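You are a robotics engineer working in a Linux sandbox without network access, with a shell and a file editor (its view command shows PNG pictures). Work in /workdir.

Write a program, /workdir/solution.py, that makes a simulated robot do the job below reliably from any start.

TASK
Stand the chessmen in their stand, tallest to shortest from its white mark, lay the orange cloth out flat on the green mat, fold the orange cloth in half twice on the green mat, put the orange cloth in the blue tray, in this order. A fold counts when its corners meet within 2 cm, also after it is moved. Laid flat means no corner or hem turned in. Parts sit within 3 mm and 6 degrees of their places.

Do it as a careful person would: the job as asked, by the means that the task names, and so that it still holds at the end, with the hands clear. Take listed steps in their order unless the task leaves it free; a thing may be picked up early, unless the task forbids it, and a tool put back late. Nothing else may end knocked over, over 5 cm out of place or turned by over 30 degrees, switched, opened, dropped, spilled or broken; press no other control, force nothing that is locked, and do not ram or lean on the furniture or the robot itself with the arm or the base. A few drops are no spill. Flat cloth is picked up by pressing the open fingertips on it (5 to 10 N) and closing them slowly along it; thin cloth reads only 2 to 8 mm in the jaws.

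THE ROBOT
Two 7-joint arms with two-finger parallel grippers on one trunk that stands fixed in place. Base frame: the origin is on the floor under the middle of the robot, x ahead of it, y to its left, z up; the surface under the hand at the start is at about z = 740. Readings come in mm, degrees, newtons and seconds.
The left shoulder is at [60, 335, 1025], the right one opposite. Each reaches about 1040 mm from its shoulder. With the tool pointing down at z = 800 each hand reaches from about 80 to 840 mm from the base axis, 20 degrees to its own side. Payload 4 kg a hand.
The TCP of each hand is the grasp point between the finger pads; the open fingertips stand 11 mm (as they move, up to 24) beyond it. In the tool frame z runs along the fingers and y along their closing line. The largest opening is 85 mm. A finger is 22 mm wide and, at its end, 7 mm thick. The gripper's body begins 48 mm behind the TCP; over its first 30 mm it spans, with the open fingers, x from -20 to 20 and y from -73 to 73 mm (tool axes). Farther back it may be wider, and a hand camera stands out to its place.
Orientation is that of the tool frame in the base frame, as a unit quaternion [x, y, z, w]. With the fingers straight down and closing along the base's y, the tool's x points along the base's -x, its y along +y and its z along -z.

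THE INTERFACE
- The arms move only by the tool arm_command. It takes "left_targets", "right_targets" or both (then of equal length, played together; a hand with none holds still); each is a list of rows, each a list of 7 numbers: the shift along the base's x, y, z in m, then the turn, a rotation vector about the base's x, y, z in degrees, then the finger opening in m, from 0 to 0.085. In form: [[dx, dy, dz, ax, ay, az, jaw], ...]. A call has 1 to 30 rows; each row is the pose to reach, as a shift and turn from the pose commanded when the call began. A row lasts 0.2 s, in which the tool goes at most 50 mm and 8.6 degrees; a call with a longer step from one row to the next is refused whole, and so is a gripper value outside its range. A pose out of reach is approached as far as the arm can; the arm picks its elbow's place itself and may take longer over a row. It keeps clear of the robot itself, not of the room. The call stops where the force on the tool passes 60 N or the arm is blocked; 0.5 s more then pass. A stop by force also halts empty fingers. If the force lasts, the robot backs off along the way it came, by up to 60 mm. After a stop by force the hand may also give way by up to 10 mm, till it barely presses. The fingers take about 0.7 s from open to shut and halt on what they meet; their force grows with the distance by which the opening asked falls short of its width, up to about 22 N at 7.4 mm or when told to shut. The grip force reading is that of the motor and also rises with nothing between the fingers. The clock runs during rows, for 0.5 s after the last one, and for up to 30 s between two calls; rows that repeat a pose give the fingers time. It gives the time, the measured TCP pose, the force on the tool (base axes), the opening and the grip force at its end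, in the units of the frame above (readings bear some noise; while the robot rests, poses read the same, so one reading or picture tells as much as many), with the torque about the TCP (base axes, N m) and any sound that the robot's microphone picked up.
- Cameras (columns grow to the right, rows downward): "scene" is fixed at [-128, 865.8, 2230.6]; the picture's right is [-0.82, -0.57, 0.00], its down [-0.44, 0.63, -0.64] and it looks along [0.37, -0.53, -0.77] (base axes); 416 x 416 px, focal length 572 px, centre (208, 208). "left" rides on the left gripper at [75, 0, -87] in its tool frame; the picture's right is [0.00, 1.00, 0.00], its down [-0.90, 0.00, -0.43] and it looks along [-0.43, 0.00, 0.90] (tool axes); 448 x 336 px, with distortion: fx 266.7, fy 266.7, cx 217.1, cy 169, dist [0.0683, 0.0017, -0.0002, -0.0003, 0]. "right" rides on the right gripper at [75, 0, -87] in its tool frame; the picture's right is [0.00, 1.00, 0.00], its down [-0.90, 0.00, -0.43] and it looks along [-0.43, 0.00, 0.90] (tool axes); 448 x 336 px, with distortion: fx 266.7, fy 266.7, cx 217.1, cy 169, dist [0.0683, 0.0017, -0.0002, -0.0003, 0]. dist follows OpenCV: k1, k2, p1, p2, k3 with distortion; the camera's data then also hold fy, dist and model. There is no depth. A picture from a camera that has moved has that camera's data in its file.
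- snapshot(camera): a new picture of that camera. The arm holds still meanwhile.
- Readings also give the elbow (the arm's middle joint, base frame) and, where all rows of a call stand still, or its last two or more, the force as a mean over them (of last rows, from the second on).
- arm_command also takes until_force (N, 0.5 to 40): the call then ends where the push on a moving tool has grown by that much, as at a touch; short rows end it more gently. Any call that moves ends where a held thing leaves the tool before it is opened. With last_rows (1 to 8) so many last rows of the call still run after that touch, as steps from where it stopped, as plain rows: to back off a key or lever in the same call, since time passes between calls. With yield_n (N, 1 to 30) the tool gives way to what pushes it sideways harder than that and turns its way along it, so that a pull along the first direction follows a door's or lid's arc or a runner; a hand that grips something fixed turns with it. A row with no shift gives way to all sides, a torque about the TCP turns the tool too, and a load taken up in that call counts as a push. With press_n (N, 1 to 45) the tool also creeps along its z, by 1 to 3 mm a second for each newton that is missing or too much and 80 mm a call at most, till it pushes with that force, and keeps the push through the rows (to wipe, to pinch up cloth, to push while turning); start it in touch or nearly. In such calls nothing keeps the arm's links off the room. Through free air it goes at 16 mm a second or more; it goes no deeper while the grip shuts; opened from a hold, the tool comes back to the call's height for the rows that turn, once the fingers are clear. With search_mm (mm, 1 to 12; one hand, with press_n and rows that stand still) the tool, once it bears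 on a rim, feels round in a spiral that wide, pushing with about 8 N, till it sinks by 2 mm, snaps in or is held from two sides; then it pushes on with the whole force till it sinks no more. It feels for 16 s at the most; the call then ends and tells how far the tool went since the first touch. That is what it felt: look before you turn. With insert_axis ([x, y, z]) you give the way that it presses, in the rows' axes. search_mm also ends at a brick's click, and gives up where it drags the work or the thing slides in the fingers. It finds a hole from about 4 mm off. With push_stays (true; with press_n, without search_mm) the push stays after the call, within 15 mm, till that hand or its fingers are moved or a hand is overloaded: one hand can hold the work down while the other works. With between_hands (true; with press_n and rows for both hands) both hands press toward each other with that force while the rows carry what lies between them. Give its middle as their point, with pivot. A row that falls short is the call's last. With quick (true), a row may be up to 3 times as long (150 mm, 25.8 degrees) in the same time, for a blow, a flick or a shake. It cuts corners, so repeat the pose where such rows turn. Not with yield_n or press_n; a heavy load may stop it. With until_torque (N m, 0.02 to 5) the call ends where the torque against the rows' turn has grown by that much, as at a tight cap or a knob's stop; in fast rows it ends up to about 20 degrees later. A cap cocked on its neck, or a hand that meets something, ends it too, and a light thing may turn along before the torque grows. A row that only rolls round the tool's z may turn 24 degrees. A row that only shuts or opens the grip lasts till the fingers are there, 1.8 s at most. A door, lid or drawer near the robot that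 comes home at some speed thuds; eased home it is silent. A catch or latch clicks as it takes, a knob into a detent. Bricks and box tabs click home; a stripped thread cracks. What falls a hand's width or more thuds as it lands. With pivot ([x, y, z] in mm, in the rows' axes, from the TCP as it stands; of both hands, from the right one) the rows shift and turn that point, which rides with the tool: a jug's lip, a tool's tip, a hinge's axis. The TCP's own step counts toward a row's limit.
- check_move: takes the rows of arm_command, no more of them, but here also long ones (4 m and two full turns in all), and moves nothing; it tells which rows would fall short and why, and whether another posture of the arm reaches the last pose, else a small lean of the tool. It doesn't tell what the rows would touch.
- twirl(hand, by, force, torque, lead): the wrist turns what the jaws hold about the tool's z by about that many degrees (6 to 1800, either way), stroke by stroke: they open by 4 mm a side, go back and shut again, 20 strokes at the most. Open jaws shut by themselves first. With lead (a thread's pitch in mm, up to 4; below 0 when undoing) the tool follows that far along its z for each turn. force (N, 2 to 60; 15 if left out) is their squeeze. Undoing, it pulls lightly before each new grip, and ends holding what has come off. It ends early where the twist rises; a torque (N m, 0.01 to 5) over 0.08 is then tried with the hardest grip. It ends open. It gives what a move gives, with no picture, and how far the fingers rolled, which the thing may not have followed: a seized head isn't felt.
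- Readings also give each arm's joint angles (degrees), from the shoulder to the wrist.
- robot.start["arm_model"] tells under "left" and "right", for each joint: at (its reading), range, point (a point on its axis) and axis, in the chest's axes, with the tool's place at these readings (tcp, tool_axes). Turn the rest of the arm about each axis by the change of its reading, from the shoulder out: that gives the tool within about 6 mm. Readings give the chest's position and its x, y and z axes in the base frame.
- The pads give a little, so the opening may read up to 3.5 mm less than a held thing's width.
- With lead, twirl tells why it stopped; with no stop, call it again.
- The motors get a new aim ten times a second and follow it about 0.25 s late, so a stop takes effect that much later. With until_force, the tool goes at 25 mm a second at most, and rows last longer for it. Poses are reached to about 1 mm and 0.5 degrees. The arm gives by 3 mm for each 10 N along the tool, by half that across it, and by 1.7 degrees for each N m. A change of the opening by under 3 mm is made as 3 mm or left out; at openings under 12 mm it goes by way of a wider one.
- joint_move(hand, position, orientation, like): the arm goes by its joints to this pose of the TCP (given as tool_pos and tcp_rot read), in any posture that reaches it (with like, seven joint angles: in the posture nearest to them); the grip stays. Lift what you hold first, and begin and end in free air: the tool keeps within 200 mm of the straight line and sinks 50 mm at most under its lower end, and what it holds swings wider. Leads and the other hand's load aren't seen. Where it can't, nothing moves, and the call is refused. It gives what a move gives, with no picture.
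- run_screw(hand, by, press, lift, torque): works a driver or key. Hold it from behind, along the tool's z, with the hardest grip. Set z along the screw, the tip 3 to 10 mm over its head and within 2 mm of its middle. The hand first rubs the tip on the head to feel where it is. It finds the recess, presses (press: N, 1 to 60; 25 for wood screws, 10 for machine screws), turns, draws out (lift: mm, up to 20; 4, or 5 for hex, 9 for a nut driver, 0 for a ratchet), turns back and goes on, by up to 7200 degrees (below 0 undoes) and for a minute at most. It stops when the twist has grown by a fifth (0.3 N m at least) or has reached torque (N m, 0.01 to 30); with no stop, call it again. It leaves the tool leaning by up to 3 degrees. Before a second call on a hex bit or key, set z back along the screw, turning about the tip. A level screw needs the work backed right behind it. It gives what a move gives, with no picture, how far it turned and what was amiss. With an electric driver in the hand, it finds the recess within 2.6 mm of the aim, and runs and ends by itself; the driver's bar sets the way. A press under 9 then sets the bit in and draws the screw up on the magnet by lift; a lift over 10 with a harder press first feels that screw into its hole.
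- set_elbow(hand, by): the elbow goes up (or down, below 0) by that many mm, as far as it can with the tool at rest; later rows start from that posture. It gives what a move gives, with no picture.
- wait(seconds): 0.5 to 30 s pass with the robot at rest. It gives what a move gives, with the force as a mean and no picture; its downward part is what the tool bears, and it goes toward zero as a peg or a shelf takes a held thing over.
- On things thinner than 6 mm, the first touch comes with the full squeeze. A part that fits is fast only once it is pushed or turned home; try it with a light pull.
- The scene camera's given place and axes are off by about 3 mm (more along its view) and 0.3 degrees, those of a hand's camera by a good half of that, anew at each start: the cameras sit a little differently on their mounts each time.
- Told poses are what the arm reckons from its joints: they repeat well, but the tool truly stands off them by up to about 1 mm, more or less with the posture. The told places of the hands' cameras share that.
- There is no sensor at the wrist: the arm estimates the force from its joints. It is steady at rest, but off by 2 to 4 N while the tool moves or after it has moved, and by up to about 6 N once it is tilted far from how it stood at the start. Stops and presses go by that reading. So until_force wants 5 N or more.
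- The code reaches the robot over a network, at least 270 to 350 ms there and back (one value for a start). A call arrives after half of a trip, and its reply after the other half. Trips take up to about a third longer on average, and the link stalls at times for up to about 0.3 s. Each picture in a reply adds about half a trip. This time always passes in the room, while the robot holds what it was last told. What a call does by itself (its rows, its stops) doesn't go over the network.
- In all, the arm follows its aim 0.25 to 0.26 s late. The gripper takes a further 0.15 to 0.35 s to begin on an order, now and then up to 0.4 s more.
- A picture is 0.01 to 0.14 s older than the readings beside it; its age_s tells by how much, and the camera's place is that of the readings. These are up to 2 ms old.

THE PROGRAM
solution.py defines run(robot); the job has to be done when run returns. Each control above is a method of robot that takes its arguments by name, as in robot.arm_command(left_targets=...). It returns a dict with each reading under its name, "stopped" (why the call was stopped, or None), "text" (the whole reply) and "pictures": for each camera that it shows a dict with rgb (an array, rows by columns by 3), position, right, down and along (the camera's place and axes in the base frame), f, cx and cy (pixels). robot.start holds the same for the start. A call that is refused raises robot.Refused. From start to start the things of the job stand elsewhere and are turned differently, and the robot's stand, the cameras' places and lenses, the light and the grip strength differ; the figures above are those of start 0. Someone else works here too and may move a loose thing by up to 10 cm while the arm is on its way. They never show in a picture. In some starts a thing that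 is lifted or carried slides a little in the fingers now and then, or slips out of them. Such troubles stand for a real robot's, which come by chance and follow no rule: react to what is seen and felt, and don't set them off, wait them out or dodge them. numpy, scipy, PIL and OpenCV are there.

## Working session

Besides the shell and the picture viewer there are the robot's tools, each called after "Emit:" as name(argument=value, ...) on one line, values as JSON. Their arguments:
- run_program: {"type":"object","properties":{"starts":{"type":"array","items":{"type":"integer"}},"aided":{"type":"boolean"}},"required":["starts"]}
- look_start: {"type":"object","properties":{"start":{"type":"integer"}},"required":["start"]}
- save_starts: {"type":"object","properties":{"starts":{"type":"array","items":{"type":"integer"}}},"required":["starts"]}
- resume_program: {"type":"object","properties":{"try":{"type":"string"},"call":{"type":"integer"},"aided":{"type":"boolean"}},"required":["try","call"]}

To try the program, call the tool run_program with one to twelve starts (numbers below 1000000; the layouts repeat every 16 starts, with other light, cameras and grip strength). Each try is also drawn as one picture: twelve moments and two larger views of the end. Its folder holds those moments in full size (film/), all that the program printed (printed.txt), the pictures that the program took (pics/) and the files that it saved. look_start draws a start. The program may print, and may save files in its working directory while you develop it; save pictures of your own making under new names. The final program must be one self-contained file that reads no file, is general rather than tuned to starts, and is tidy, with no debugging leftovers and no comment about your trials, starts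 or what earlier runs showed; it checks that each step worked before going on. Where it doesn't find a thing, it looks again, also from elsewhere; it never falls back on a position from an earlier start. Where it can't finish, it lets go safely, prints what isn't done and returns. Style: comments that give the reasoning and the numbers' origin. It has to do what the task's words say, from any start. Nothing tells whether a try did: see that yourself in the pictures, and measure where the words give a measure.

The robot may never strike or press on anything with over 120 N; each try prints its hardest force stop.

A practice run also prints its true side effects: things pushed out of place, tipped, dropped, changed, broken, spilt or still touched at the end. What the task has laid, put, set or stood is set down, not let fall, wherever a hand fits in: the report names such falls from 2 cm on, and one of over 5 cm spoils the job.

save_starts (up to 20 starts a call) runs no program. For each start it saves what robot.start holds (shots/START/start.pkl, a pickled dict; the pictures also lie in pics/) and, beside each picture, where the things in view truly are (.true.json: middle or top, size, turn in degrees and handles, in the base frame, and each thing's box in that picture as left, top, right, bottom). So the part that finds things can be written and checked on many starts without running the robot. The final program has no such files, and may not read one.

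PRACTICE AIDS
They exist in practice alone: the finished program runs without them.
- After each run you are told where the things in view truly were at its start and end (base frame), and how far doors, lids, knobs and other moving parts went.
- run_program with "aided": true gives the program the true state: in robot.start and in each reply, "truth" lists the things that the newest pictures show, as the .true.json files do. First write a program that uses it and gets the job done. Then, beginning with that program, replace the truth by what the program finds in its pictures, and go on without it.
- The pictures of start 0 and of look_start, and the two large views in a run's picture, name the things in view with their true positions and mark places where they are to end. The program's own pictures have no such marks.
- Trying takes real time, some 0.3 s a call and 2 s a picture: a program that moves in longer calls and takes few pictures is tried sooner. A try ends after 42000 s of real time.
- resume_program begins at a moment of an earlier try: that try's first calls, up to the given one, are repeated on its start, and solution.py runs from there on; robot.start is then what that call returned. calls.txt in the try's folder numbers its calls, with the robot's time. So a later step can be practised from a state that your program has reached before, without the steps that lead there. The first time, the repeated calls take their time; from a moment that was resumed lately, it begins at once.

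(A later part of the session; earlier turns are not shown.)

```bash
cd /workdir; cat dev/parts/60_cloth_sight.py; cat dev/parts/dbg2.py; cat dev/parts/run.py dev/parts/e6.py dev/parts/e8.py
```

```text
# ---- Seeing the cloth

CLOTH_SIDE = 295.0
HEM = 6.0                                   # from an edge to the middle of the dark stripe along it
SURE = 0.6                                  # a corner's least score: creases that cross reach about half


class Corner:
    """A corner's tip, the ways of its two hems, how surely it is a corner, and whether nothing lies under it."""

    def __init__(self, tip, hems, score, free):
        self.tip, self.hems, self.score, self.free = tip, hems, score, free
        self.inward = unit(hems[0] + hems[1])

    def inside(self, depth):
        return self.tip + self.inward * depth


class ClothMap:
    """The cloth and its hem stripe from above, in cells of 1 mm, each from the picture that sees it best."""

    def __init__(self, pictures, low, high, z=MAT_TOP + 2.0):
        self.grid = Grid(low, high, 1.0)
        points = self.grid.at(z)
        layers = [picture.sample(points, picture.rgb, picture.free) for picture in pictures]
        merits = np.array([(free > 0.99) / np.linalg.norm(points - picture.position, axis=-1)
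                           for picture, (_, free) in zip(pictures, layers)])
        self.seen = merits.max(axis=0) > 0
        rgb = np.take_along_axis(np.array([rgb for rgb, _ in layers]), merits.argmax(axis=0)[None, ..., None], 0)[0]
        rgb = cv2.GaussianBlur(rgb * self.seen[..., None], (0, 0), 0.9)
        self.rgb = rgb  # DEBUG
        self.cloth = ndimage.binary_opening((orange(rgb) > 0.5) & self.seen, iterations=2)
        self.cloth &= largest(ndimage.binary_dilation(self.cloth, iterations=6))
        self.stripe = self.find_stripe(rgb)
        # The way the stripe runs, as a complex number of twice its angle, so that forward and back agree.
        slope = ndimage.gaussian_filter(self.stripe, 1.0, (1, 0)) + 1j * ndimage.gaussian_filter(self.stripe, 1.0, (0, 1))
        self.course = -ndimage.gaussian_filter(slope ** 2, 1.8) / (ndimage.gaussian_filter(abs(slope) ** 2, 1.8) + 1e-4)

    def find_stripe(self, rgb):
        """The stripe is a thin dip in green, of which cloth, mat and table have about as much. So is a crease, but
        that lies in a broad red glow, and is hardly redder than its sides. How much redder the stripe looks goes
        with the camera's sharpness."""
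        disc = cv2.getStructuringElement(cv2.MORPH_ELLIPSE, (9, 9))
        red, green_part = np.log(rgb[..., 0] + 10.0), np.log(rgb[..., 1] + 10.0)
        dip = cv2.morphologyEx(green_part, cv2.MORPH_BLACKHAT, disc)
        hue = cv2.morphologyEx(green_part - red, cv2.MORPH_CLOSE, disc)
        glow, redder = np.median(hue[self.cloth]) - hue if self.cloth.any() else hue, hue - (green_part - red)
        lines = ramp(dip, 0.06, 0.2) * (1.0 - ramp(glow, 0.05, 0.14)) * ndimage.binary_erosion(self.cloth)
        usual = np.percentile(redder[lines > 0.8], 70) if (lines > 0.8).any() else 0.0
        return lines * ramp(redder / max(usual, 0.09), 0.25, 0.55)

    def read(self, image, xy):
        """That map's values at those places; 0 off the map."""
        cells = np.round(np.moveaxis(np.asarray(xy) - self.grid.low, -1, 0))
        return ndimage.map_coordinates(np.float32(image), cells.reshape(2, -1), order=0).reshape(cells.shape[1:])

    @property
    def points(self):
        return self.grid.xy[self.cloth]

    @property
    def openness(self):
        return self.cloth.sum() / CLOTH_SIDE ** 2

    @property
    def cut_off(self):
        return (self.cloth & ~ndimage.binary_erosion(self.seen, iterations=4)).any()

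    def along_stripe(self, xy, ways):
        """How much the stripe shows at those places, or 1 mm beside them, and runs those ways."""
        doubled = (ways[..., 0] + 1j * ways[..., 1]) ** 2
        agreement = self.read(self.course.real, xy) * doubled.real + self.read(self.course.imag, xy) * doubled.imag
        return self.read(cv2.dilate(np.float32(self.stripe), np.ones((3, 3))), xy) * ramp(agreement, 0.3, 0.7)

    def corners(self):
        """Places from which the stripe runs on in two ways about square to each other, and in no other."""
        places = self.grid.xy[ndimage.binary_dilation(self.stripe > 0.4)]
        if not len(places):
            return []
        ways = np.array([toward(angle) for angle in range(0, 360, 10)])[:, None]
        rays = self.along_stripe(places[:, None, None] + ways * np.arange(5.0, 26.0, 2.0)[:, None], ways)
        arms = np.minimum(rays[..., :5].mean(axis=-1), rays[..., 5:].mean(axis=-1))
        behind = np.roll(rays[..., 1:5].mean(axis=-1), 18, axis=1)
        scores = np.array([(np.minimum(arms, np.roll(arms, -steps, 1)) - np.maximum(behind, np.roll(behind, -steps, 1)))
                           * (1.0 - 0.03 * (steps - 8.5) ** 2) for steps in range(6, 12)]).transpose(1, 0, 2)
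        best, found = scores.max(axis=(1, 2)), []
        while best.max() > 0.3:
            # The scores have a flat top: take its middle.
            near = np.linalg.norm(places - places[np.argmax(best)], axis=1) < 10.0
            index, steps, first = np.nonzero(scores[near] > 0.93 * best.max())
            vertex = places[near][index].mean(axis=0)
            hems = [unit(ways[turn % 36, 0].sum(axis=0)) for turn in (first, first + steps + 6)]
            outer = [not self.read(self.cloth, vertex + np.outer((6, 12, 18), hem) + side * across(hem) * 12.0).any()
                     for hem, side in zip(hems, (-1, 1))]
            # A hem that is folded over bends like a corner, but has its flap on one outer side.
            tip = vertex - unit(hems[0] + hems[1]) * HEM * math.sqrt(2)
            found.append(Corner(tip, hems, best.max() * (0.75, 0.5, 1.0)[sum(outer)], all(outer)))
            best[near] = 0.0
        return sorted(found, key=lambda corner: -corner.score)

    def outermost(self, inward):
        """The tip that sticks out most against that way; the map rounds it off by 2 mm."""
        depths = self.points @ inward
        return self.points[depths < depths.min() + 1.5].mean(axis=0) - inward * 2.0

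    def top_corner(self, corner, within):
        """The top one's tip, of the corners that lie on each other about there.
        The stripes of lower layers can only show outside the top one's, so its stripes meet farthest in."""
        places = self.grid.xy[ndimage.binary_dilation(self.stripe > 0.4)]
        places = places[np.linalg.norm(places - corner.inside(15.0), axis=1) < within]
        ways = np.array([[[toward(heading(hem) + turn)] for turn in range(-30, 31, 6)] for hem in corner.hems])
        rays = self.along_stripe(places[:, None, None, None] + ways * np.arange(5.0, 30.0, 2.0)[:, None], ways)
        arms = np.minimum(rays[..., :6].mean(axis=-1), rays[..., 6:].mean(axis=-1)).max(axis=-1)
        met = places[arms.min(axis=-1) > SURE]
        if not len(met):
            raise LookAgain("the top layer's corner doesn't show")
        vertex = met[np.linalg.norm(met - met[np.argmax(met @ corner.inward)], axis=1) < 7.0].mean(axis=0)
        return vertex - corner.inward * HEM * math.sqrt(2)


class Outline:
    """The cloth's rim, a point to each mm with the cloth on its left, and where it is a hem rather than a fold."""
    HOLD = 22.0                             # from a corner to where a hem is held: a finger's width

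    def __init__(self, cloth):
        self.cloth = cloth
        rims, _ = cv2.findContours(np.uint8(cloth.cloth), cv2.RETR_EXTERNAL, cv2.CHAIN_APPROX_NONE)
        rim = ndimage.gaussian_filter1d(cloth.grid.place(max(rims, key=len)[:, 0, ::-1]), 2.0, axis=0, mode="wrap")
        run = np.cumsum(np.linalg.norm(rim - np.roll(rim, 1, axis=0), axis=1))
        self.points = np.column_stack([np.interp(np.arange(run[-1]), run, part, period=run[-1]) for part in rim.T])
        ways = ndimage.gaussian_filter1d(self.points, 5.0, axis=0, order=1, mode="wrap")
        self.ways = ways / (np.linalg.norm(ways, axis=1, keepdims=True) + 1e-9)
        self.inward = self.ways[:, ::-1] * (-1.0, 1.0)
        self.corners = sorted((corner for corner in cloth.corners() if corner.free and corner.score > SURE),
                              key=lambda corner: heading(corner.tip - self.points.mean(axis=0)) % 360.0)
        self.to_corner = np.min([np.full(len(ways), np.inf)] + [np.linalg.norm(self.points - corner.tip, axis=1)
                                                                for corner in self.corners], axis=0)
        inside = self.points[:, None] + self.inward[:, None] * np.arange(2.0, 2 * HEM)[:, None]
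        striped = cloth.along_stripe(inside, self.ways[:, None]).max(axis=1) > 0.3
        self.hem = ndimage.median_filter(striped | (self.to_corner < 16.0), 15, mode="wrap")

    @property
    def tips(self):
        return np.array([corner.tip for corner in self.corners])

    @property
    def sides(self):
        return np.linalg.norm(np.roll(self.tips, -1, axis=0) - self.tips, axis=1)

    def foothold(self, xy, margin):
        """The place nearest to xy that lies on the cloth, that far from its rim, or as far as it gets."""
        depth = ndimage.distance_transform_edt(self.cloth.cloth)
        inner = self.cloth.grid.xy[depth >= min(margin, depth.max())]
        return inner[np.argmin(np.linalg.norm(inner - xy, axis=1))]

    def stretches(self, shortest):
        """(first point, last point, merit) for two hands to hold one hem by, the best one of each hem."""
        straight = (np.roll(self.ways, 5, axis=0) * np.roll(self.ways, -5, axis=0)).sum(axis=1) > 0.8
        holds = np.flatnonzero(ndimage.minimum_filter1d(self.hem & straight, 27, mode="wrap"))[::2]
        if not len(holds):
            return []
        # A stripe where the inner finger will stand is that of a second layer, which would be pinched along.
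        under_finger = [self.points[holds] + self.inward[holds] * depth + self.ways[holds] * beside
                        for depth in range(16, 48, 2) for beside in (-6, 0, 6)]
        worth = (25.0 * (self.to_corner[holds] < self.HOLD + 10.0)
                 - 40.0 * ramp(self.cloth.read(self.cloth.stripe, under_finger).sum(axis=0), 1.5, 4.0))
        chords = self.points[holds][None] - self.points[holds][:, None]
        spans, runs = np.linalg.norm(chords, axis=-1) + 1e-6, (holds[None] - holds[:, None]) % len(self.hem)
        along = np.minimum((chords * self.ways[holds][None]).sum(axis=-1),
                           (chords * self.ways[holds][:, None]).sum(axis=-1)) / spans
        gaps = np.cumsum(np.tile(~self.hem, 2))
        merits = spans + worth[None] + worth[:, None] - 0.8 * (gaps[holds[:, None] + runs] - gaps[holds[:, None]])
        merits[(spans < shortest) | (spans > CLOTH_SIDE - 25.0) | (runs > 1.15 * spans) | (along < 0.8)] = -np.inf
        found = []
        while merits.max() > 0:
            first, last = np.unravel_index(np.argmax(merits), merits.shape)
            found.append((holds[first], holds[last], merits[first, last]))
            merits[chords @ unit(chords[first, last]) > 0.7 * spans] = -np.inf
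        return found


class Folded:
    """A folded cloth from above. Its frame is that of the rectangle round it, the first axis nearest to turn."""

    def __init__(self, cloth, turn):
        middle, _, angle = cv2.minAreaRect(np.float32(cloth.points))
        self.cloth, self.frame = cloth, Frame(middle, turn + wrap(angle - turn, 90.0))
        self.size = np.ptp(self.frame.within(cloth.points), axis=0)

    def corner(self, x, y):
        """The outline's corner that way (each 1 or -1)."""
        hems = [-x * toward(self.frame.turn), -y * across(toward(self.frame.turn))]
        return Corner(self.cloth.outermost(unit(sum(hems))), hems, 1.0, True)

    def is_plain(self, size):
        """Whether it is a full rectangle of about that size (the creases bulge by 6 mm), with no hem lying across it."""
        cloth, depth = self.cloth, ndimage.distance_transform_edt(self.cloth.cloth)
        course = cloth.course * np.exp(-2j * math.radians(self.frame.turn))
        astray = (cloth.stripe > 0.5) & ((depth > 40.0) | (depth > 14.0) & (abs(course.imag) > 0.85 * abs(course.real)))
        LOG("plain", self.size, cloth.cloth.sum() / self.size.prod(), astray.sum())
        return abs(self.size - 6.0 - size).max() < 20.0 and cloth.cloth.sum() > 0.88 * self.size.prod() and astray.sum() < 90

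import re,pickle
np.set_printoptions(precision=1,suppress=True,linewidth=250)
LOGF=open('log.txt','w')
def fmt(v):
    if isinstance(v,(float,np.floating)): return '%.2f'%v
    if isinstance(v,(list,tuple)): return '['+' '.join(fmt(x) for x in v)+']'
    return re.sub(r'\s+',' ',str(v)).replace('[ ','[')
def LOG(*a): print(*[fmt(x) for x in a],file=LOGF,flush=True)
def NOTES(r):
    for l in r['text'].split('\n'):
        if not l.startswith(('left_','right_','chest','clock','taken')) and 'joints allow' not in l and 'as much as was asked' not in l: LOG('    >',l[:200])
def TRUE(a,tag,name,*v):
    r=a.read; h='left'
    t=[(np.array(x['centre']),x['tilt'] if 'brass' in x['name'] else x['yaw']) for x in r.get('truth',[]) if ('brass' in x['name'] and name in x['name']) or 'stand' in x['name']]
    LOG(tag,name,'t%.0f'%r['clock'],np.array(r[h+'_tool_pos']),'w%s'%r[h+'_width'],*v,'|',t)
    NOTES(r)
def TCLOTH(a):
    t=[x for x in a.read.get('truth',[]) if 'cloth' in x['name']]
    return t[0] if t else None
def STATE(w,tag,*hands):
    r=w.at.read; c=TCLOTH(w.at)
    LOG('  ',tag,'t%.0f'%r['clock'],*[x for h in hands for x in (h[0],np.array(r[h+'_tool_pos']).round().astype(int),'y%.0f l%.0f'%(w.at.pose(h).yaw,norm(w.at.pose(h).lean)),'F',np.array(r[h+'_wrist_force']),'w%s'%r[h+'_width'])])
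    NOTES(r)
NMAP=[0]
def MAP(w,m,tag,pictures=None):
    c=TCLOTH(w.at); cs=m.corners(); NMAP[0]+=1
    a=np.ascontiguousarray(m.rgb.copy())
    px=lambda p:tuple(int(round(v)) for v in (np.array(p[:2])-m.grid.low)[::-1])
    for k in cs:
        if k.score>0.3:
            for h in k.hems: cv2.line(a,px(k.tip),px(k.tip+h*22),(0,255,0) if k.free else (0,255,255),1)
            cv2.putText(a,'%.2f'%k.score,px(k.tip+[-4,4]),0,0.45,(255,255,255),1)
    T=np.array(c['own_corners']) if c else None
    for t in (T if c else []): cv2.circle(a,px(t),4,(255,0,255),1)
    cv2.putText(a,'%d %s t%.0f o%.2f'%(NMAP[0],tag,w.at.read['clock'],m.openness),(3,a.shape[0]-6),0,0.5,(255,255,0),1)
    cv2.imwrite('map_%03d_%s.jpg'%(NMAP[0],tag),np.clip(a,0,255).astype(np.uint8)[...,::-1],[1,90])
    if pictures: pickle.dump(dict(pics=[dict(p.__dict__,rgb=np.float16(p.rgb),soft=None,brass=None,free=np.uint8(p.free)) for p in pictures],low=m.grid.low,shape=m.cloth.shape,truth=c,mat=w.at.mat.middle),open('map_%03d_%s.pkl'%(NMAP[0],tag),'wb'))
    LOG('MAP',NMAP[0],tag,'t%.0f'%w.at.read['clock'],'open',m.openness,[(k.tip.round().astype(int),k.score,'F' if k.free else '', ('e%.0f'%np.linalg.norm(T[:,:2]-k.tip,axis=1).min()) if c else '') for k in cs[:5]],'|',c and (T.round().astype(int),c['top_z'],c['lies_open']))
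def TC(a,ref=None):
    c=TCLOTH(a)
    if not c: return None
    T=np.array(c['own_corners']); D=np.linalg.norm(T[:,None,:2]-T[None,:,:2],axis=-1)
    return (T.round().astype(int),"top",c["top_z"],"max",D.max(),"pairs",np.sort(D,1)[:,1].max())+(((T-T[np.argmin(T[:,2])]).round().astype(int),) if D.max()<60 else ())
def setup(robot):
    at=Station(robot); at.gains={h:np.array([1.15,1.2,1.25]) for h in HANDS}
    at.go_home('right')
    p=at.pose('left'); at.move('left',in_reach('left',Pose((430,0,1040),0)))
    shot=at.shoot('left'); mat=[t for t in at.read['truth'] if 'green mat' in t['name']][0]['top'][:2]
    at.gains={h:white_balance([shot]) for h in HANDS}
    at.mat=Frame(mat,0.0); at.leaflet=Frame((mat[0]+178,mat[1]+300),0.0)
    w=ClothWork(at,leaflet_points(at.leaflet)); w.tray=Frame((mat[0]-60,mat[1]-340),0.0); return at,w
def run(robot):
    at=Station(robot)
    at.get_bearings()
    chess=Chess(at)
    try: chess.run(); print('chess',at.read['clock'])
    except GiveUp as e: print(e)
    w=ClothWork(at,chess.obstacles())
    class Stop(Exception): pass
    old=w.scan
    def scan(*a):
        m=old(*a)
        if at.read['clock']>LIMIT: raise Stop
        return m
    w.scan=scan
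    f=Folding(w)
    try:
        for _ in range(4):
            flat=Spreading(w).run(); print('flat',at.read['clock']); LOG('FLAT')
            try:
                f.pack(f.twice(f.once(flat))); print('DONE',at.read['clock']); break
            except LookAgain as why:
                print(why,at.read['clock']); LOG('FOLD FAILED',why); w.put_down()
                if ONCE: break
    except Stop: print('time')
    at.go_home(*HANDS)
LIMIT,ONCE=1000,True
def run(robot):
    at,w=setup(robot); f=Folding(w)
    flat=Outline(w.scan_mat())
    f.pack(f.twice(f.once(flat)))
def run(robot):
    at,w=setup(robot); f=Folding(w)
    stack=Corner(np.array([362.0,164.0]),[toward(0),toward(-90)],1,True)
    for _ in range(2):
        fo=f.look_at(np.array([436.0,91.0]),0.0)
        stray=next((c for c in fo.cloth.corners() if c.score>0.4 and norm(c.tip-stack.tip)>40),None)
        if stray is None: break
        a,b=stray.tip+stray.inward*4,stack.inside(11.0); way=unit(b-a); a=a-way*28
        pose,cost=w.plan_touch('right',a,across(way),0.0,{0:0.0,180:0.0})
        w.hover({'right':pose}); w.go({'right':[pose.with_tips(a,MAT_TOP+H)]},step=18.0,rest=1); f.T('DOWN')
        for part in (0.35,0.7,1.0):
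            w.go({'right':[pose.with_tips(a+(b-a)*part,MAT_TOP+H)]},step=10.0); f.T('BRUSH')
        w.rise('right')
H=9.0
```

```bash
cd /workdir; cat dev/parts/10_motion.py dev/parts/40_station.py
```

```text
import math

import cv2
import numpy as np
from scipy import ndimage, optimize
from scipy.spatial.transform import Rotation

HANDS = ("left", "right")
SIDE = {"left": 1, "right": -1}             # sign of y on a hand's own side
OTHER = {"left": "right", "right": "left"}

# ---- The robot, from its description (mm, degrees, newtons)
SHOULDER = {"left": np.array([60.0, 335.0, 1025.0]), "right": np.array([60.0, -335.0, 1025.0])}
UPPER_ARM, FOREARM, WRIST_TO_TCP = 420.0, 315.0, 310.0      # lengths in the arm model
REACH = 726.0                               # shoulder to wrist, a little short of the straight arm
CAMERA_AT = np.array([75.0, 0.0, -87.0])    # a hand's camera in its tool frame
CAMERA_AXES = np.array([[0.0, 1.0, 0.0], [-0.903, 0.0, -0.43], [-0.43, 0.0, 0.903]]).T    # its right, down, along
DOWN = np.diag([-1.0, 1.0, -1.0])           # fingers down, camera toward the robot: yaw 0
OPEN = 85.0
TABLE = 740.0
WORK_AREA = ((200.0, -640.0), (960.0, 620.0))               # what the hands reach of the table


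class GiveUp(Exception):
    """A step can't be finished; the text says what isn't done."""


def unit(v):
    v = np.asarray(v, float)
    return v / max(np.linalg.norm(v), 1e-9)


def norm(v):
    return float(np.linalg.norm(v))


def heading(v):
    return math.degrees(math.atan2(v[1], v[0]))


def toward(degrees):
    return np.array([math.cos(math.radians(degrees)), math.sin(math.radians(degrees))])


def across(v):
    """v turned a quarter to the left."""
    return np.array([-v[1], v[0]])


def wrap(degrees, period=360.0):
    return (degrees + period / 2) % period - period / 2


def tip_length(jaw):
    """How far the fingertips stand beyond the TCP: they swing on an arc from 11 mm (open) to 24."""
    return 24.0 - 60.0 + math.sqrt(60.0 ** 2 - (jaw / 2 - 5.0) ** 2)


class Pose:
    """A hand's place, yaw (not wrapped), lean (the way the wrist leans, in degrees) and opening."""

    def __init__(self, p, yaw, lean=(0.0, 0.0), jaw=OPEN):
        self.p, self.yaw = np.array(p, float), float(yaw)
        self.lean, self.jaw = np.array(lean, float), float(jaw)

    def but(self, p=None, yaw=None, lean=None, jaw=None, by=(0.0, 0.0, 0.0)):
        return Pose((self.p if p is None else np.array(p, float)) + by, self.yaw if yaw is None else yaw,
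                    self.lean if lean is None else lean, self.jaw if jaw is None else jaw)

    @property
    def axes(self):
        tip = Rotation.from_rotvec([-self.lean[1], self.lean[0], 0.0], degrees=True)
        return (tip * Rotation.from_euler("z", self.yaw, degrees=True)).as_matrix() @ DOWN

    @property
    def wrist(self):
        return self.p - self.axes[:, 2] * WRIST_TO_TCP

    @property
    def tips(self):
        """The point between the fingertips, at the height of their lowest edge (a finger is 22 mm wide)."""
        axes = self.axes
        drop = 11.0 * abs(axes[2, 0]) + self.jaw / 2 * abs(axes[2, 1])
        return self.p + axes[:, 2] * tip_length(self.jaw) - [0.0, 0.0, drop]

    def with_tips(self, xy, z):
        return self.but(by=np.array([xy[0], xy[1], z]) - self.tips)


def yaw_range(hand, xy):
    """The last joint is at its end when the camera points back along the forearm: keep 12 degrees off that.
    The elbow stands outward, which turns the forearm inward by 10 degrees or more."""
    forearm = heading(np.asarray(xy[:2]) - SHOULDER[hand][:2]) - 10.0 * SIDE[hand]
    return (forearm + 12.0, forearm + 320.0) if hand == "left" else (forearm - 320.0, forearm - 12.0)


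def yaws_closing_along(hand, xy, line):
    """The one or two yaws within the last joint's range at which the fingers close along that line."""
    low, high = yaw_range(hand, xy)
    first = low + (heading(line) - 90.0 - low) % 180.0
    return [yaw for yaw in (first, first + 180.0) if yaw <= high]


def strain(hand, pose):
    """Above 0 where a pose is out of reach (mm), or bends the wrist too far back (5 to the degree)."""
    arm = pose.wrist - SHOULDER[hand]
    length = norm(arm)
    cosine = (length ** 2 + FOREARM ** 2 - UPPER_ARM ** 2) / (2 * length * FOREARM)
    # The forearm lies below the line to the wrist by up to that angle; by half of it with the elbow outward.
    rise = math.asin(arm[2] / length) - 0.5 * math.acos(np.clip(cosine, -1.0, 1.0))
    forearm = np.append(unit(arm[:2]) * math.cos(rise), math.sin(rise))
    bend = math.degrees(math.acos(np.clip(forearm @ pose.axes[:, 2], -1.0, 1.0)))
    return max(length - REACH, 5.0 * (bend - 110.0))


def in_reach(hand, pose, level_jaws=False, most=60):
    """The pose, leaned toward the shoulder as far as the reach needs; the fingertips keep their place.
    With level_jaws it leans only about the closing line, so that both fingers still touch a top."""
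    way = unit((SHOULDER[hand] - pose.p)[:2])
    if level_jaws:
        side = toward(pose.yaw)
        way = side if side @ way > 0 else -side
    tips, tried = pose.tips, []
    for angle in range(0, most + 1):
        leaned = pose.but(lean=pose.lean + way * angle).with_tips(tips[:2], tips[2])
        if strain(hand, leaned) <= 0:
            return leaned
        tried.append(leaned)
    return min(tried, key=lambda leaned: strain(hand, leaned))


class Arms:
    """Moves the hands along waypoints and keeps the newest readings."""

    def __init__(self, robot):
        self.robot = robot
        self.read = dict(robot.start)
        self.jaw = {hand: OPEN if self.width(hand) > 80 else self.width(hand) for hand in HANDS}

    def note(self, reply):
        self.read.update(reply)
        return reply["stopped"]

    def width(self, hand):
        return self.read[hand + "_width"]

    def force(self, hand):
        return np.array(self.read[hand + "_wrist_force"])

    def pose(self, hand):
        axes = Rotation.from_quat(self.read[hand + "_tcp_rot"]).as_matrix()
        up = -axes[:, 2]
        lean = unit(up[:2]) * math.degrees(math.acos(np.clip(up[2], -1.0, 1.0)))
        level = Pose((0, 0, 0), 0.0, lean).axes.T @ axes
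        yaw = -heading(level[:2, 0])
        # The last joint reads 180 where the camera points back along the forearm: that unwraps the yaw.
        forearm = heading(np.array(self.read[hand + "_tool_pos"]) - self.read[hand + "_elbow"])
        rough = forearm + SIDE[hand] * (180.0 - self.read[hand + "_joint angles"][6])
        return Pose(self.read[hand + "_tool_pos"], rough + wrap(yaw - rough), lean, self.jaw[hand])

    def follow(self, ways, step=45.0, rest=0, **options):
        """Plays {hand: [waypoints]} together, in rows of at most step mm and 8 degrees.
        Gives why it was stopped, or None."""
        poses = {hand: [self.pose(hand)] for hand in ways}
        for goals in zip(*ways.values()):
            pairs = [(poses[hand][-1], goal) for hand, goal in zip(ways, goals)]
            count = max(math.ceil(max(norm(b.p - a.p) / step, 1e-6,
                                      math.hypot(b.yaw - a.yaw, norm(b.lean - a.lean)) / 7.5)) for a, b in pairs)
            for hand, (a, b) in zip(ways, pairs):
                poses[hand] += [Pose(a.p + (b.p - a.p) * f, a.yaw + (b.yaw - a.yaw) * f,
                                     a.lean + (b.lean - a.lean) * f, b.jaw) for f in np.arange(1, count + 1) / count]
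        poses = {hand: way[1:] + way[-1:] * rest for hand, way in poses.items()}
        # 22 rows turn by less than half a turn, so that a row's rotation vector is never ambiguous.
        for first in range(0, len(next(iter(poses.values()))), 22):
            stopped = self.play({hand: [self.pose(hand)] + way[first:first + 22] for hand, way in poses.items()},
                                **options)
            if stopped:
                return stopped
        return None

    def play(self, ways, **options):
        """One call, a row to each pose after the first, which stands for the pose that is commanded now."""
        rows = {hand + "_targets": [
            [*(pose.p - way[0].p) / 1000, *Rotation.from_matrix(pose.axes @ way[0].axes.T).as_rotvec(degrees=True),
             pose.jaw / 1000] for pose in way[1:]] for hand, way in ways.items()}
        self.jaw.update({hand: way[-1].jaw for hand, way in ways.items()})
        return self.note(self.robot.arm_command(**rows, **options))

    def move(self, hand, *way, **options):
        return self.follow({hand: list(way)}, **options)

    def shift(self, steps, **options):
        """Plain rows {hand: [(dx, dy, dz, opening)]} in mm from the commanded pose, which keeps a push up."""
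        rows = {hand + "_targets": [[x / 1000, y / 1000, z / 1000, 0.0, 0.0, 0.0, jaw / 1000] for x, y, z, jaw in way]
                for hand, way in steps.items()}
        for hand, way in steps.items():
            self.jaw[hand] = way[-1][3]
        return self.note(self.robot.arm_command(**rows, **options))


# ---- The robot at its table

class LookAgain(Exception):
    """Things aren't as they were last seen."""


class Station(Arms):
    """The arms with their cameras, and what stays put around them: the mat and the leaflet."""
    POSTURE = [-30.0, 28.0, -55.0, 95.0, 25.0, 72.0, 115.0]        # elbow outward and up; both arms read alike
    VIEWS = {"left": ((370, 300, 15), (580, 300, 15), (520, 150, 90), (520, 380, 90)),         # x, y, yaw
             "right": ((620, -300, -10), (560, -40, 0), (370, -60, 0), (370, -280, -10))}

    def __init__(self, robot):
        super().__init__(robot)
        self.gains, self.mat, self.leaflet = {}, None, None

    def shoot(self, hand):
        reply = self.robot.snapshot(camera=hand)
        self.read["truth"] = reply.get("truth", [])  # DEBUG
        return reply["pictures"][hand]

    def look(self, hand):
        return Picture(self.shoot(hand), self.width(hand), self.gains[hand])

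    def survey(self, hand, turn=0, views=None):
        """Wide views from over the hand's side of the table; each further turn takes them from other places."""
        shift = toward(100.0 * turn) * min(turn, 2) * 25.0
        shots = []
        for x, y, yaw in views or self.VIEWS[hand]:
            xy = np.array([x, y]) + shift
            pose = Pose((*xy, 1060.0), np.clip(yaw, *yaw_range(hand, xy)), jaw=self.jaw[hand])
            self.move(hand, in_reach(hand, pose))
            shots.append(self.shoot(hand))
        if hand not in self.gains:
            self.gains[hand] = white_balance(shots)
        return [Picture(shot, self.width(hand), self.gains[hand]) for shot in shots]

    def get_bearings(self):
        self.go_home(*HANDS)
        for turn in range(3):
            pictures = self.survey("right", turn)
            self.go_home("right")
            pictures += self.survey("left", turn)
            self.mat, self.leaflet = find_flat(pictures, green, MAT_TOP, MAT_SIZE), find_leaflet(pictures)
            LOG("mat", self.mat and (self.mat.middle, self.mat.turn), "leaflet", self.leaflet and (self.leaflet.middle, self.leaflet.turn))
            if self.mat is not None:
                return
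        raise GiveUp("the green mat isn't in view")

    def past_mat(self, xy):
        """How far beyond the mat's edge that is; below 0 on the mat."""
        return np.abs(self.mat.within(xy)).max(axis=-1) - MAT_SIZE / 2

    def ground(self, xy):
        return np.where(self.past_mat(xy) < 0, MAT_TOP, TABLE)

    def on_leaflet(self, xy):
        """Whether a place lies behind the leaflet's foot, where its printed chessmen would seem to be."""
        if self.leaflet is None:
            return False
        ahead, along = self.leaflet.within(xy)
        return ahead > -6.0 and abs(along) < LEAFLET_WIDTH / 2 + ahead

    def home(self, hand):
        return Pose((380.0, 420.0 * SIDE[hand], 1040.0), 50.0 * SIDE[hand], jaw=self.jaw[hand])

    def go_home(self, *hands):
        """Up and out of the way, in the posture that the yaw ranges count on."""
        for hand in hands:
            now, home = self.pose(hand), self.home(hand)
            if norm(now.p - home.p) < 5.0 and abs(now.yaw - home.yaw) < 5.0:
                continue
            if now.p[2] < 950:
                self.move(hand, in_reach(hand, now.but(p=(*now.p[:2], 960.0))))
            try:
                self.note(self.robot.joint_move(hand=hand, position=list(home.p), like=self.POSTURE,
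                                                orientation=list(Rotation.from_matrix(home.axes).as_quat())))
            except self.robot.Refused as error:
                LOG("joint_move refused", error)
                self.move(hand, home)
```

```bash
cd /workdir; cat dev/parts/80_spread.py; cat dev/fo.sh dev/fl.sh dev/last.sh dev/lg.sh dev/fm.py dev/tile.py
```

```text
# ---- Step 2: laying the cloth out

class Spreading:
    """Opens the cloth in three lays, each of which bares what the next one holds. Drawn by a corner, it lies as a
    kite. Hung from that corner and a point beside the kite's tail, it lies doubled askew, so that a whole hem sticks
    out. Hung from that hem, it is a plain curtain."""
    INSET = 32.0                            # from a corner's tip to where both fingers just stand on the cloth
    ASKEW = {turn: abs(turn) / 15.0 for turn in (0, 15, -15, 30, -30, 45, -45)}     # from square across a corner
    EITHER_WAY = {**ASKEW, **{turn + 180: cost + 0.5 for turn, cost in ASKEW.items()}}

    def __init__(self, work):
        self.work, self.at = work, work.at

    def plan_corner(self, corner):
        return self.work.plan_touch("right", corner.inside(self.INSET), corner.inward, self.work.PINCH_JAW,
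                                    self.EITHER_WAY)

    def choose_corner(self, cloth):
        """The surest corner in reach, else a point of the rim that sticks out."""
        holds, points = cloth.corners()[:6], cloth.points
        for angle in range(0, 360, 30):
            reach = (points - points.mean(axis=0)) @ toward(angle)
            tip = points[reach > reach.max() - 3.0].mean(axis=0)
            inward = heading(points[np.linalg.norm(points - tip, axis=1) < 70.0].mean(axis=0) - tip)
            holds.append(Corner(tip, [toward(inward - 45.0), toward(inward + 45.0)], 0.15 + reach.max() / 1000, False))
        return max(holds, key=lambda hold: hold.score - self.plan_corner(hold)[1] / 15.0)

    def part_layers(self, corner):
        """A pinch takes all the corners that lie on each other. So the top one is first drawn off the others."""
        shift = -corner.inward * 55.0
        if not self.work.is_free(corner.tip + shift):
            return corner
        self.work.slide("right", corner.inside(28.0), shift)
        return Corner(corner.tip + shift, corner.hems, corner.score, True)

    def take(self, corner):
        """Pinches a corner with the right hand, where a close look finds it."""
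        work = self.work
        for _ in range(2):
            pose, cost = self.plan_corner(corner)
            if cost > 12.0:
                raise LookAgain("there is no room at the corner")
            work.hover({"right": pose})
            close = ClothMap([self.at.look("right")], corner.tip - 90.0, corner.tip + 90.0)
            MAP(work, close, "close")
            if not close.read(close.cloth, corner.inside(self.INSET) + [(0, 0), (6, 6), (-6, -6)]).any():
                raise LookAgain("the cloth isn't where it was")
            alike = [other for other in close.corners() if other.score > SURE
                     and norm(other.tip - corner.tip) < 35.0 and other.inward @ corner.inward > 0.7]
            alike.sort(key=lambda other: norm(other.tip - corner.tip))
            moved, corner = (norm(alike[0].tip - corner.tip), alike[0]) if alike else (0.0, corner)
            if moved < 15.0:
                break
        pose, _ = self.plan_corner(corner)
        work.hover({"right": pose})
        work.pinch({"right": pose})
        return corner

    def kite(self, corner):
        """Lifts the cloth by that corner and draws it along the mat's diagonal. Gives the outline of the kite,
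        which the right hand still holds."""
        work, mat = self.work, self.at.mat
        corner = self.take(corner)
        now = self.at.pose("right")
        yaw = -225.0 if toward(now.yaw) @ corner.inward > 0 else -45.0       # either way the cloth trails straight
        start, end = mat.out([(-130.0, 130.0), (165.0, -165.0)])
        # 400 mm is the cloth's diagonal, less what the fingers hold.
        rise = [work.carrying("right", now.tips[:2], height, now.yaw) for height in (100.0, 200.0, 300.0, 400.0)]
        work.carry({"right": rise + [work.carrying("right", start, 400.0, yaw)]}, rest=3)
        work.carry({"right": [work.carrying("right", start + (end - start) * part, 360.0 - 325.0 * part, yaw)
                              for part in (0.0, 0.33, 0.66, 1.0)]}, step=30.0)
        LOG("kite")
        return Outline(work.scan("left", mat.middle - (175.0, 205.0), mat.middle + (130.0, 205.0)))

    def open_up(self, cloth, layered):
        """The first two lays. A short kite wasn't held by a corner, but its tail is one: it gets a second go."""
        self.at.go_home("left")
        corner = self.choose_corner(cloth)
        kite = self.kite(self.part_layers(corner) if layered else corner)
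        held = self.at.pose("right").tips[:2]
        if kite.corners and np.linalg.norm(kite.points - held, axis=1).max() < 290.0:
            self.at.go_home("left")
            self.work.let_go(np.zeros(2))
            kite = self.kite(max(kite.corners, key=lambda corner: norm(corner.tip - held)))
        self.double(kite)

    def double(self, kite):
        """Takes the kite's hem up to 135 mm from its tail too, and lays it so that the bared hem faces the robot."""
        work, mat, held = self.work, self.at.mat, self.at.pose("right").tips[:2]
        tail, plans = np.argmax(np.linalg.norm(kite.points - held, axis=1)), []
        # A hold on the near side leaves the smaller part on top, where it shows.
        for side, cost in ((1, 0.0), (-1, 1.5)):
            shown = kite.hem[(tail + side * np.arange(135)) % len(kite.hem)].sum()
            place = kite.points[(tail + side * max(shown, 100)) % len(kite.hem)]
            way = unit(held - place)
            pose, awkward = work.plan_touch("left", kite.foothold(place + way * self.INSET, 22.0), way, work.PINCH_JAW,
                                            self.ASKEW)
            plans.append((cost + awkward + (135 - shown) / 20.0, pose))
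        cost, pose = min(plans, key=lambda plan: plan[0])
        LOG("double", [plan[0] for plan in plans])
        if cost > 20.0:
            raise LookAgain("there is no room beside the right hand")
        work.hover({"left": pose})
        work.pinch({"left": pose})
        # Turned by 25 degrees, the doubled cloth keeps off the tray and the stand. It hangs about 220 mm deep.
        lane, curtain = Frame(mat.out((55.0, -25.0)), mat.turn + 25.0), Curtain(work, 8.0)
        curtain.hang(lane.out((-190.0, 0.0)), lane.turn + 90.0, 320.0)
        curtain.carry([(lane.out((x, 0.0)), height, lane.turn + 90.0) for x, height in
                       ((-240.0, 270.0), (-235.0, 245.0), (-165.0, 180.0), (-80.0, 100.0), (-20.0, 30.0), (0.0, 8.0))],
                      step=30.0, rest=1)
        work.let_go(toward(lane.turn), 30.0)

    def plan_hem(self, outline):
        """The best hem for both hands, or None: their poses and lean, the way to lay it (1 is away from the robot),
        and which of them are at a corner. Under 150 mm apart, the hands' cameras would meet."""
        work, best = self.work, (170.0, None)
        for first, last, merit in outline.stretches(150.0):
            for way, ends in ((1.0, (first, last)), (-1.0, (last, first))):
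                line = outline.points[ends[0]] - outline.points[ends[1]]
                lean, turn = max(215.0 - norm(line), 0.0) / 3.5, abs(wrap(heading(line) - 90.0))
                if turn > 100.0:
                    continue
                poses, worth = {}, merit - turn / 6.0 + 8.0 * way
                for hand, end in zip(HANDS, ends):
                    place, inward = outline.points[end], outline.inward[end]
                    poses[hand], cost = work.plan_hem_hold(hand, place, inward, -SIDE[hand] * line, lean,
                                                           poses.get("left") or self.at.home("right"))
                    worth -= 8.0 * cost
                LOG("   hem", outline.points[list(ends)], merit, worth)
                if worth > best[0]:
                    best = (worth, (poses, lean, way, outline.to_corner[list(ends)] < outline.HOLD + 10.0))
        return best[1]

    def lay(self, poses, lean, way, at_corner):
        """Lays the cloth with its other face up: then the pinched hem ends on top and springs open, not underneath."""
        work, mat = self.work, self.at.mat
        work.hover(poses)
        work.pinch(poses)
        curtain, full = Curtain(work, lean), CLOTH_SIDE - 2 * Outline.HOLD
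        # A little to the near right of the mat's middle, the folds have more room beside the leaflet and the stand.
        lane = Frame(mat.out((-7.0, -7.0)), mat.turn + 90.0 - 90.0 * way)
        aside = (full - curtain.span) / 2 * (int(at_corner[0]) - int(at_corner[1]))
        curtain.hang(lane.out((-180.0, aside * way)), mat.turn + 90.0, min(curtain.span + 60.0, full + 3.0))
        LOG("lay", way > 0, curtain.span, at_corner)
        # 250 to 270 mm hang below the fingers. The lower hem brushes the mat first, which turns it back, not under.
        curtain.carry([(lane.out((x, aside * way)), height, mat.turn + 90.0) for x, height in
                       ((-180.0, 280.0), (-100.0, 215.0), (-6.0, 135.0), (78.0, 35.0), (100.0, 6.0))], step=30.0, rest=1)
        work.let_go(toward(lane.turn))

    def is_flat(self, outline, slack=0.0):
        """Every side has its full length and shows its stripe all along, and the mat shows all around."""
        return (len(outline.corners) == 4 and (~outline.hem).sum() <= 3 * slack and outline.cloth.openness > 0.955 - slack / 400
                and outline.sides.min() > CLOTH_SIDE - 7.0 - slack and self.at.past_mat(outline.points).max() < -8.0)

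    def smooth(self, outline):
        """Corners that were pinched stay curled up: presses them down, drawing them outward a little."""
        for hand, corners in zip(HANDS, (outline.corners[:2], outline.corners[2:])):
            self.at.go_home(OTHER[hand])
            for corner in corners:
                self.work.slide(hand, corner.inside(24.0), -corner.inward * 5.0)

    def run(self):
        """Gives the flat cloth's outline."""
        cloth, smoothed, poor_lays = None, False, 0
        for turn in range(20):
            try:
                cloth = cloth or self.work.find_cloth(turn)
                outline = Outline(cloth)
                LOG("OUTLINE", cloth.openness, outline.corners and outline.sides, (~outline.hem).sum())
                if smoothed and self.is_flat(outline):
                    return outline
                # Hem lays that leave the cloth half shut have held two layers.
                poor_lays *= cloth.openness < 0.6
                smoothed = not smoothed and self.is_flat(outline, 10.0)
                hem = not smoothed and poor_lays < 2 and self.plan_hem(outline)
                if smoothed:
                    self.smooth(outline)
                elif hem:
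                    poor_lays += 1
                    self.lay(*hem)
                else:
                    layered, poor_lays = poor_lays >= 2, 0
                    self.open_up(cloth, layered)
                cloth = self.work.scan_mat()
            except LookAgain as why:
                LOG("LOOK AGAIN", why)
                self.work.put_down()
                cloth = None
        raise GiveUp("the cloth doesn't lie flat on the mat")
#!/bin/bash
# the fold part of runs' logs, short
cd /workdir
for d in "$@"; do echo "== $d"; sed -n '/^FLAT/,$p' runs/$d/log.txt | grep -E "${P:-^[A-Za-z]}" | grep -v "^slide\|^FLAT" | sed -E 's/^MAP ([0-9]+) scan (t[0-9]+).*\|/M\1/; s/ top [0-9.]+ max.*//; s/\]\] [0-9.]+ [0-9.]+\]$//; s/\] \[/|/g; s/[][]+/ /g; s/ +/ /g' | cut -c1-130; done
#!/bin/bash
# fold log and maps of a run
cd /workdir; d=${1:-$(ls -d runs/* | tail -1)}
W=${W:-260} dev/lg.sh $d "^[A-Za-z]" | sed -n "${FROM:-1},\$p" | grep -v "^slide" | sed -E 's/^(MAP [0-9]+ scan t[0-9]+).*\|/\1/' | cut -c1-170
python3 dev/tile.py dev/v.png ${C:-4} ${S:-0.8} $(ls $d/map_*.jpg | tail -${N:-12})
#!/bin/bash
# the newest run's log and its right-hand pictures from the n-th on
cd /workdir; d=$(ls -d runs/* | tail -1)
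W=${W:-230} dev/lg.sh "" "${2:-^[A-Za-z]|swept}" | grep -v "^LAYERS"
python3 dev/tile.py dev/v.png ${C:-5} ${S:-0.62} $(ls $d/pics/*.png | tail -n +${1:-1}) $(ls $d/map_*.jpg | tail -1)
#!/bin/bash
# lg.sh [run glob] [pattern]: the newest run's log without the plain moves
d=${1:-$(ls -d /workdir/runs/* | tail -1)}
grep -v "^  go t" $d/log.txt | grep -E "${2:-.}" | cut -c1-${W:-250}
import sys,glob,re; sys.path.insert(0,'dev'); from lib import *
S=float(sys.argv[1]); C=int(sys.argv[2]); ims=[]
for r in sys.argv[3:]:
    L=open(f'runs/{r}/log.txt').read(); 
    if '\nFLAT' not in L: continue
    n0=int(re.findall(r'^MAP (\d+)',L[:L.index('\nFLAT')],re.M)[-1])
    fs=[f for f in sorted(glob.glob(f'runs/{r}/map_*scan.jpg')) if int(f[-12:-9])>=n0]
    fs=fs if len(fs)<=C else fs[:C//2]+fs[-(C-C//2):]
    for k in range(C):
        if k<len(fs):
            im=cv2.imread(fs[k])[...,::-1]; 
            if im.shape[0]>300: im=cv2.resize(im,None,fx=.5,fy=.5,interpolation=cv2.INTER_AREA)
            im=np.ascontiguousarray(cv2.resize(im,None,fx=S,fy=S,interpolation=cv2.INTER_AREA)); cv2.putText(im,r[-2:],(2,12),0,0.45,(255,255,255),1)
        else: im=np.zeros((5,5,3))
        ims.append(im)
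save('dev/v.png',tile(ims,C))
import sys,cv2,numpy as np,os
# tile.py out cols scale files...
out,cols,sc=sys.argv[1],int(sys.argv[2]),float(sys.argv[3])
ims=[]
for f in sys.argv[4:]:
    im=cv2.imread(f); im=cv2.resize(im,None,fx=sc,fy=sc,interpolation=cv2.INTER_CUBIC if sc>1 else cv2.INTER_AREA)
    cv2.putText(im,os.path.basename(f)[:-4],(4,16),0,0.5,(0,255,255),1); ims.append(im)
H=max(i.shape[0] for i in ims); W=max(i.shape[1] for i in ims)
rows=(len(ims)+cols-1)//cols
o=np.zeros((rows*H,cols*W,3),np.uint8)
for k,i in enumerate(ims): o[k//cols*H:k//cols*H+i.shape[0],k%cols*W:k%cols*W+i.shape[1]]=i
cv2.imwrite(out,o)
```

```bash
cd /workdir; ls runs | tail -15; head -5 runs/059_start54/calls.txt; for s in 48 51 53 54 56 57 58 62; do echo "== $s"; grep -B1 "^FLAT" runs/059_start$s/log.txt | head -1 | cut -c1-100; grep "^MAP" runs/059_start$s/log.txt | awk '{print $2,$3,$4}' | tr '\n' ';' | cut -c1-600; echo; done; ls runs/059_start54 | head -30
```

```text
054_start2
055_start2
056_start2
057_start2
058_start2
059_start48
059_start49
059_start51
059_start53
059_start54
059_start56
059_start57
059_start58
059_start61
059_start62
1 2.9 s joint_move
2 5.7 s joint_move
3 7.9 s arm_command
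4 8.3 s snapshot
5 11.3 s arm_command
== 48
OUTLINE 1.00 [292.4 297.9 298.1 295.6] 0
1 scan t298;2 close t307;3 scan t344;4 scan t395;5 scan t442;6 close t445;7 scan t476;8 scan t521;9 scan t565;10 scan t616;11 scan t678;

== 51
OUTLINE 0.98 [296.4 290.1 297. 296.7] 0
1 scan t394;2 close t405;3 scan t439;4 scan t484;5 close t495;6 scan t525;7 scan t569;8 scan t612;9 scan t669;10 scan t717;11 scan t729;12 scan t741;13 scan t792;14 scan t804;15 scan t833;16 scan t845;17 scan t876;

== 53
OUTLINE 1.01 [296.6 298.2 298.7 297.9] 0
1 scan t264;2 close t274;3 scan t311;4 scan t359;5 scan t408;6 scan t453;7 scan t509;8 scan t558;9 scan t571;10 scan t584;11 scan t635;12 scan t650;13 scan t681;14 scan t694;

== 54
OUTLINE 0.99 [297. 291. 293.5 292.5] 0
1 scan t265;2 close t277;3 scan t313;4 scan t364;5 close t373;6 scan t419;7 scan t487;8 close t489;9 scan t516;10 scan t560;11 scan t589;12 scan t635;13 scan t680;14 scan t739;15 scan t789;16 scan t804;

== 56
OUTLINE 0.98 [297.6 292.6 296. 290.9] 0
1 scan t267;2 close t278;3 scan t313;4 close t330;5 scan t363;6 scan t415;7 close t426;8 scan t456;9 scan t506;10 scan t553;11 scan t610;12 scan t659;13 scan t674;14 scan t687;

== 57
OUTLINE 1.00 [297.3 295.8 297.1 299.9] 0
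1 scan t278;2 close t285;3 scan t315;4 scan t381;5 scan t424;6 scan t473;7 scan t519;8 scan t575;9 scan t624;10 scan t638;11 scan t651;12 scan t665;13 scan t678;

== 58
OUTLINE 0.98 [295.5 298. 294.1 294.3] 0
1 scan t287;2 close t299;3 scan t336;4 scan t381;5 scan t429;6 scan t487;7 scan t539;8 scan t552;9 scan t567;10 scan t582;

== 62
OUTLINE 1.02 [298.7 304.7 298.7 301.8] 0
1 scan t559;2 close t569;3 scan t606;4 scan t657;5 scan t703;6 scan t749;7 scan t808;8 scan t862;9 scan t876;10 scan t891;11 scan t904;12 scan t918;

calls.txt
film
film.png
log.txt
map_001_scan.jpg
map_001_scan.pkl
map_002_close.jpg
map_003_scan.jpg
map_003_scan.pkl
map_004_scan.jpg
map_004_scan.pkl
map_005_close.jpg
map_006_scan.jpg
map_006_scan.pkl
map_007_scan.jpg
map_007_scan.pkl
map_008_close.jpg
map_009_scan.jpg
map_009_scan.pkl
map_010_scan.jpg
map_010_scan.pkl
map_011_scan.jpg
map_011_scan.pkl
map_012_scan.jpg
map_012_scan.pkl
map_013_scan.jpg
map_013_scan.pkl
map_014_scan.jpg
map_014_scan.pkl
map_015_scan.jpg
```

```bash
cd /workdir; python3 dev/fm.py 0.75 8 059_start48 059_start51 059_start53 059_start54 059_start56 059_start57 059_start58 059_start62
```

```text
(no output)
```

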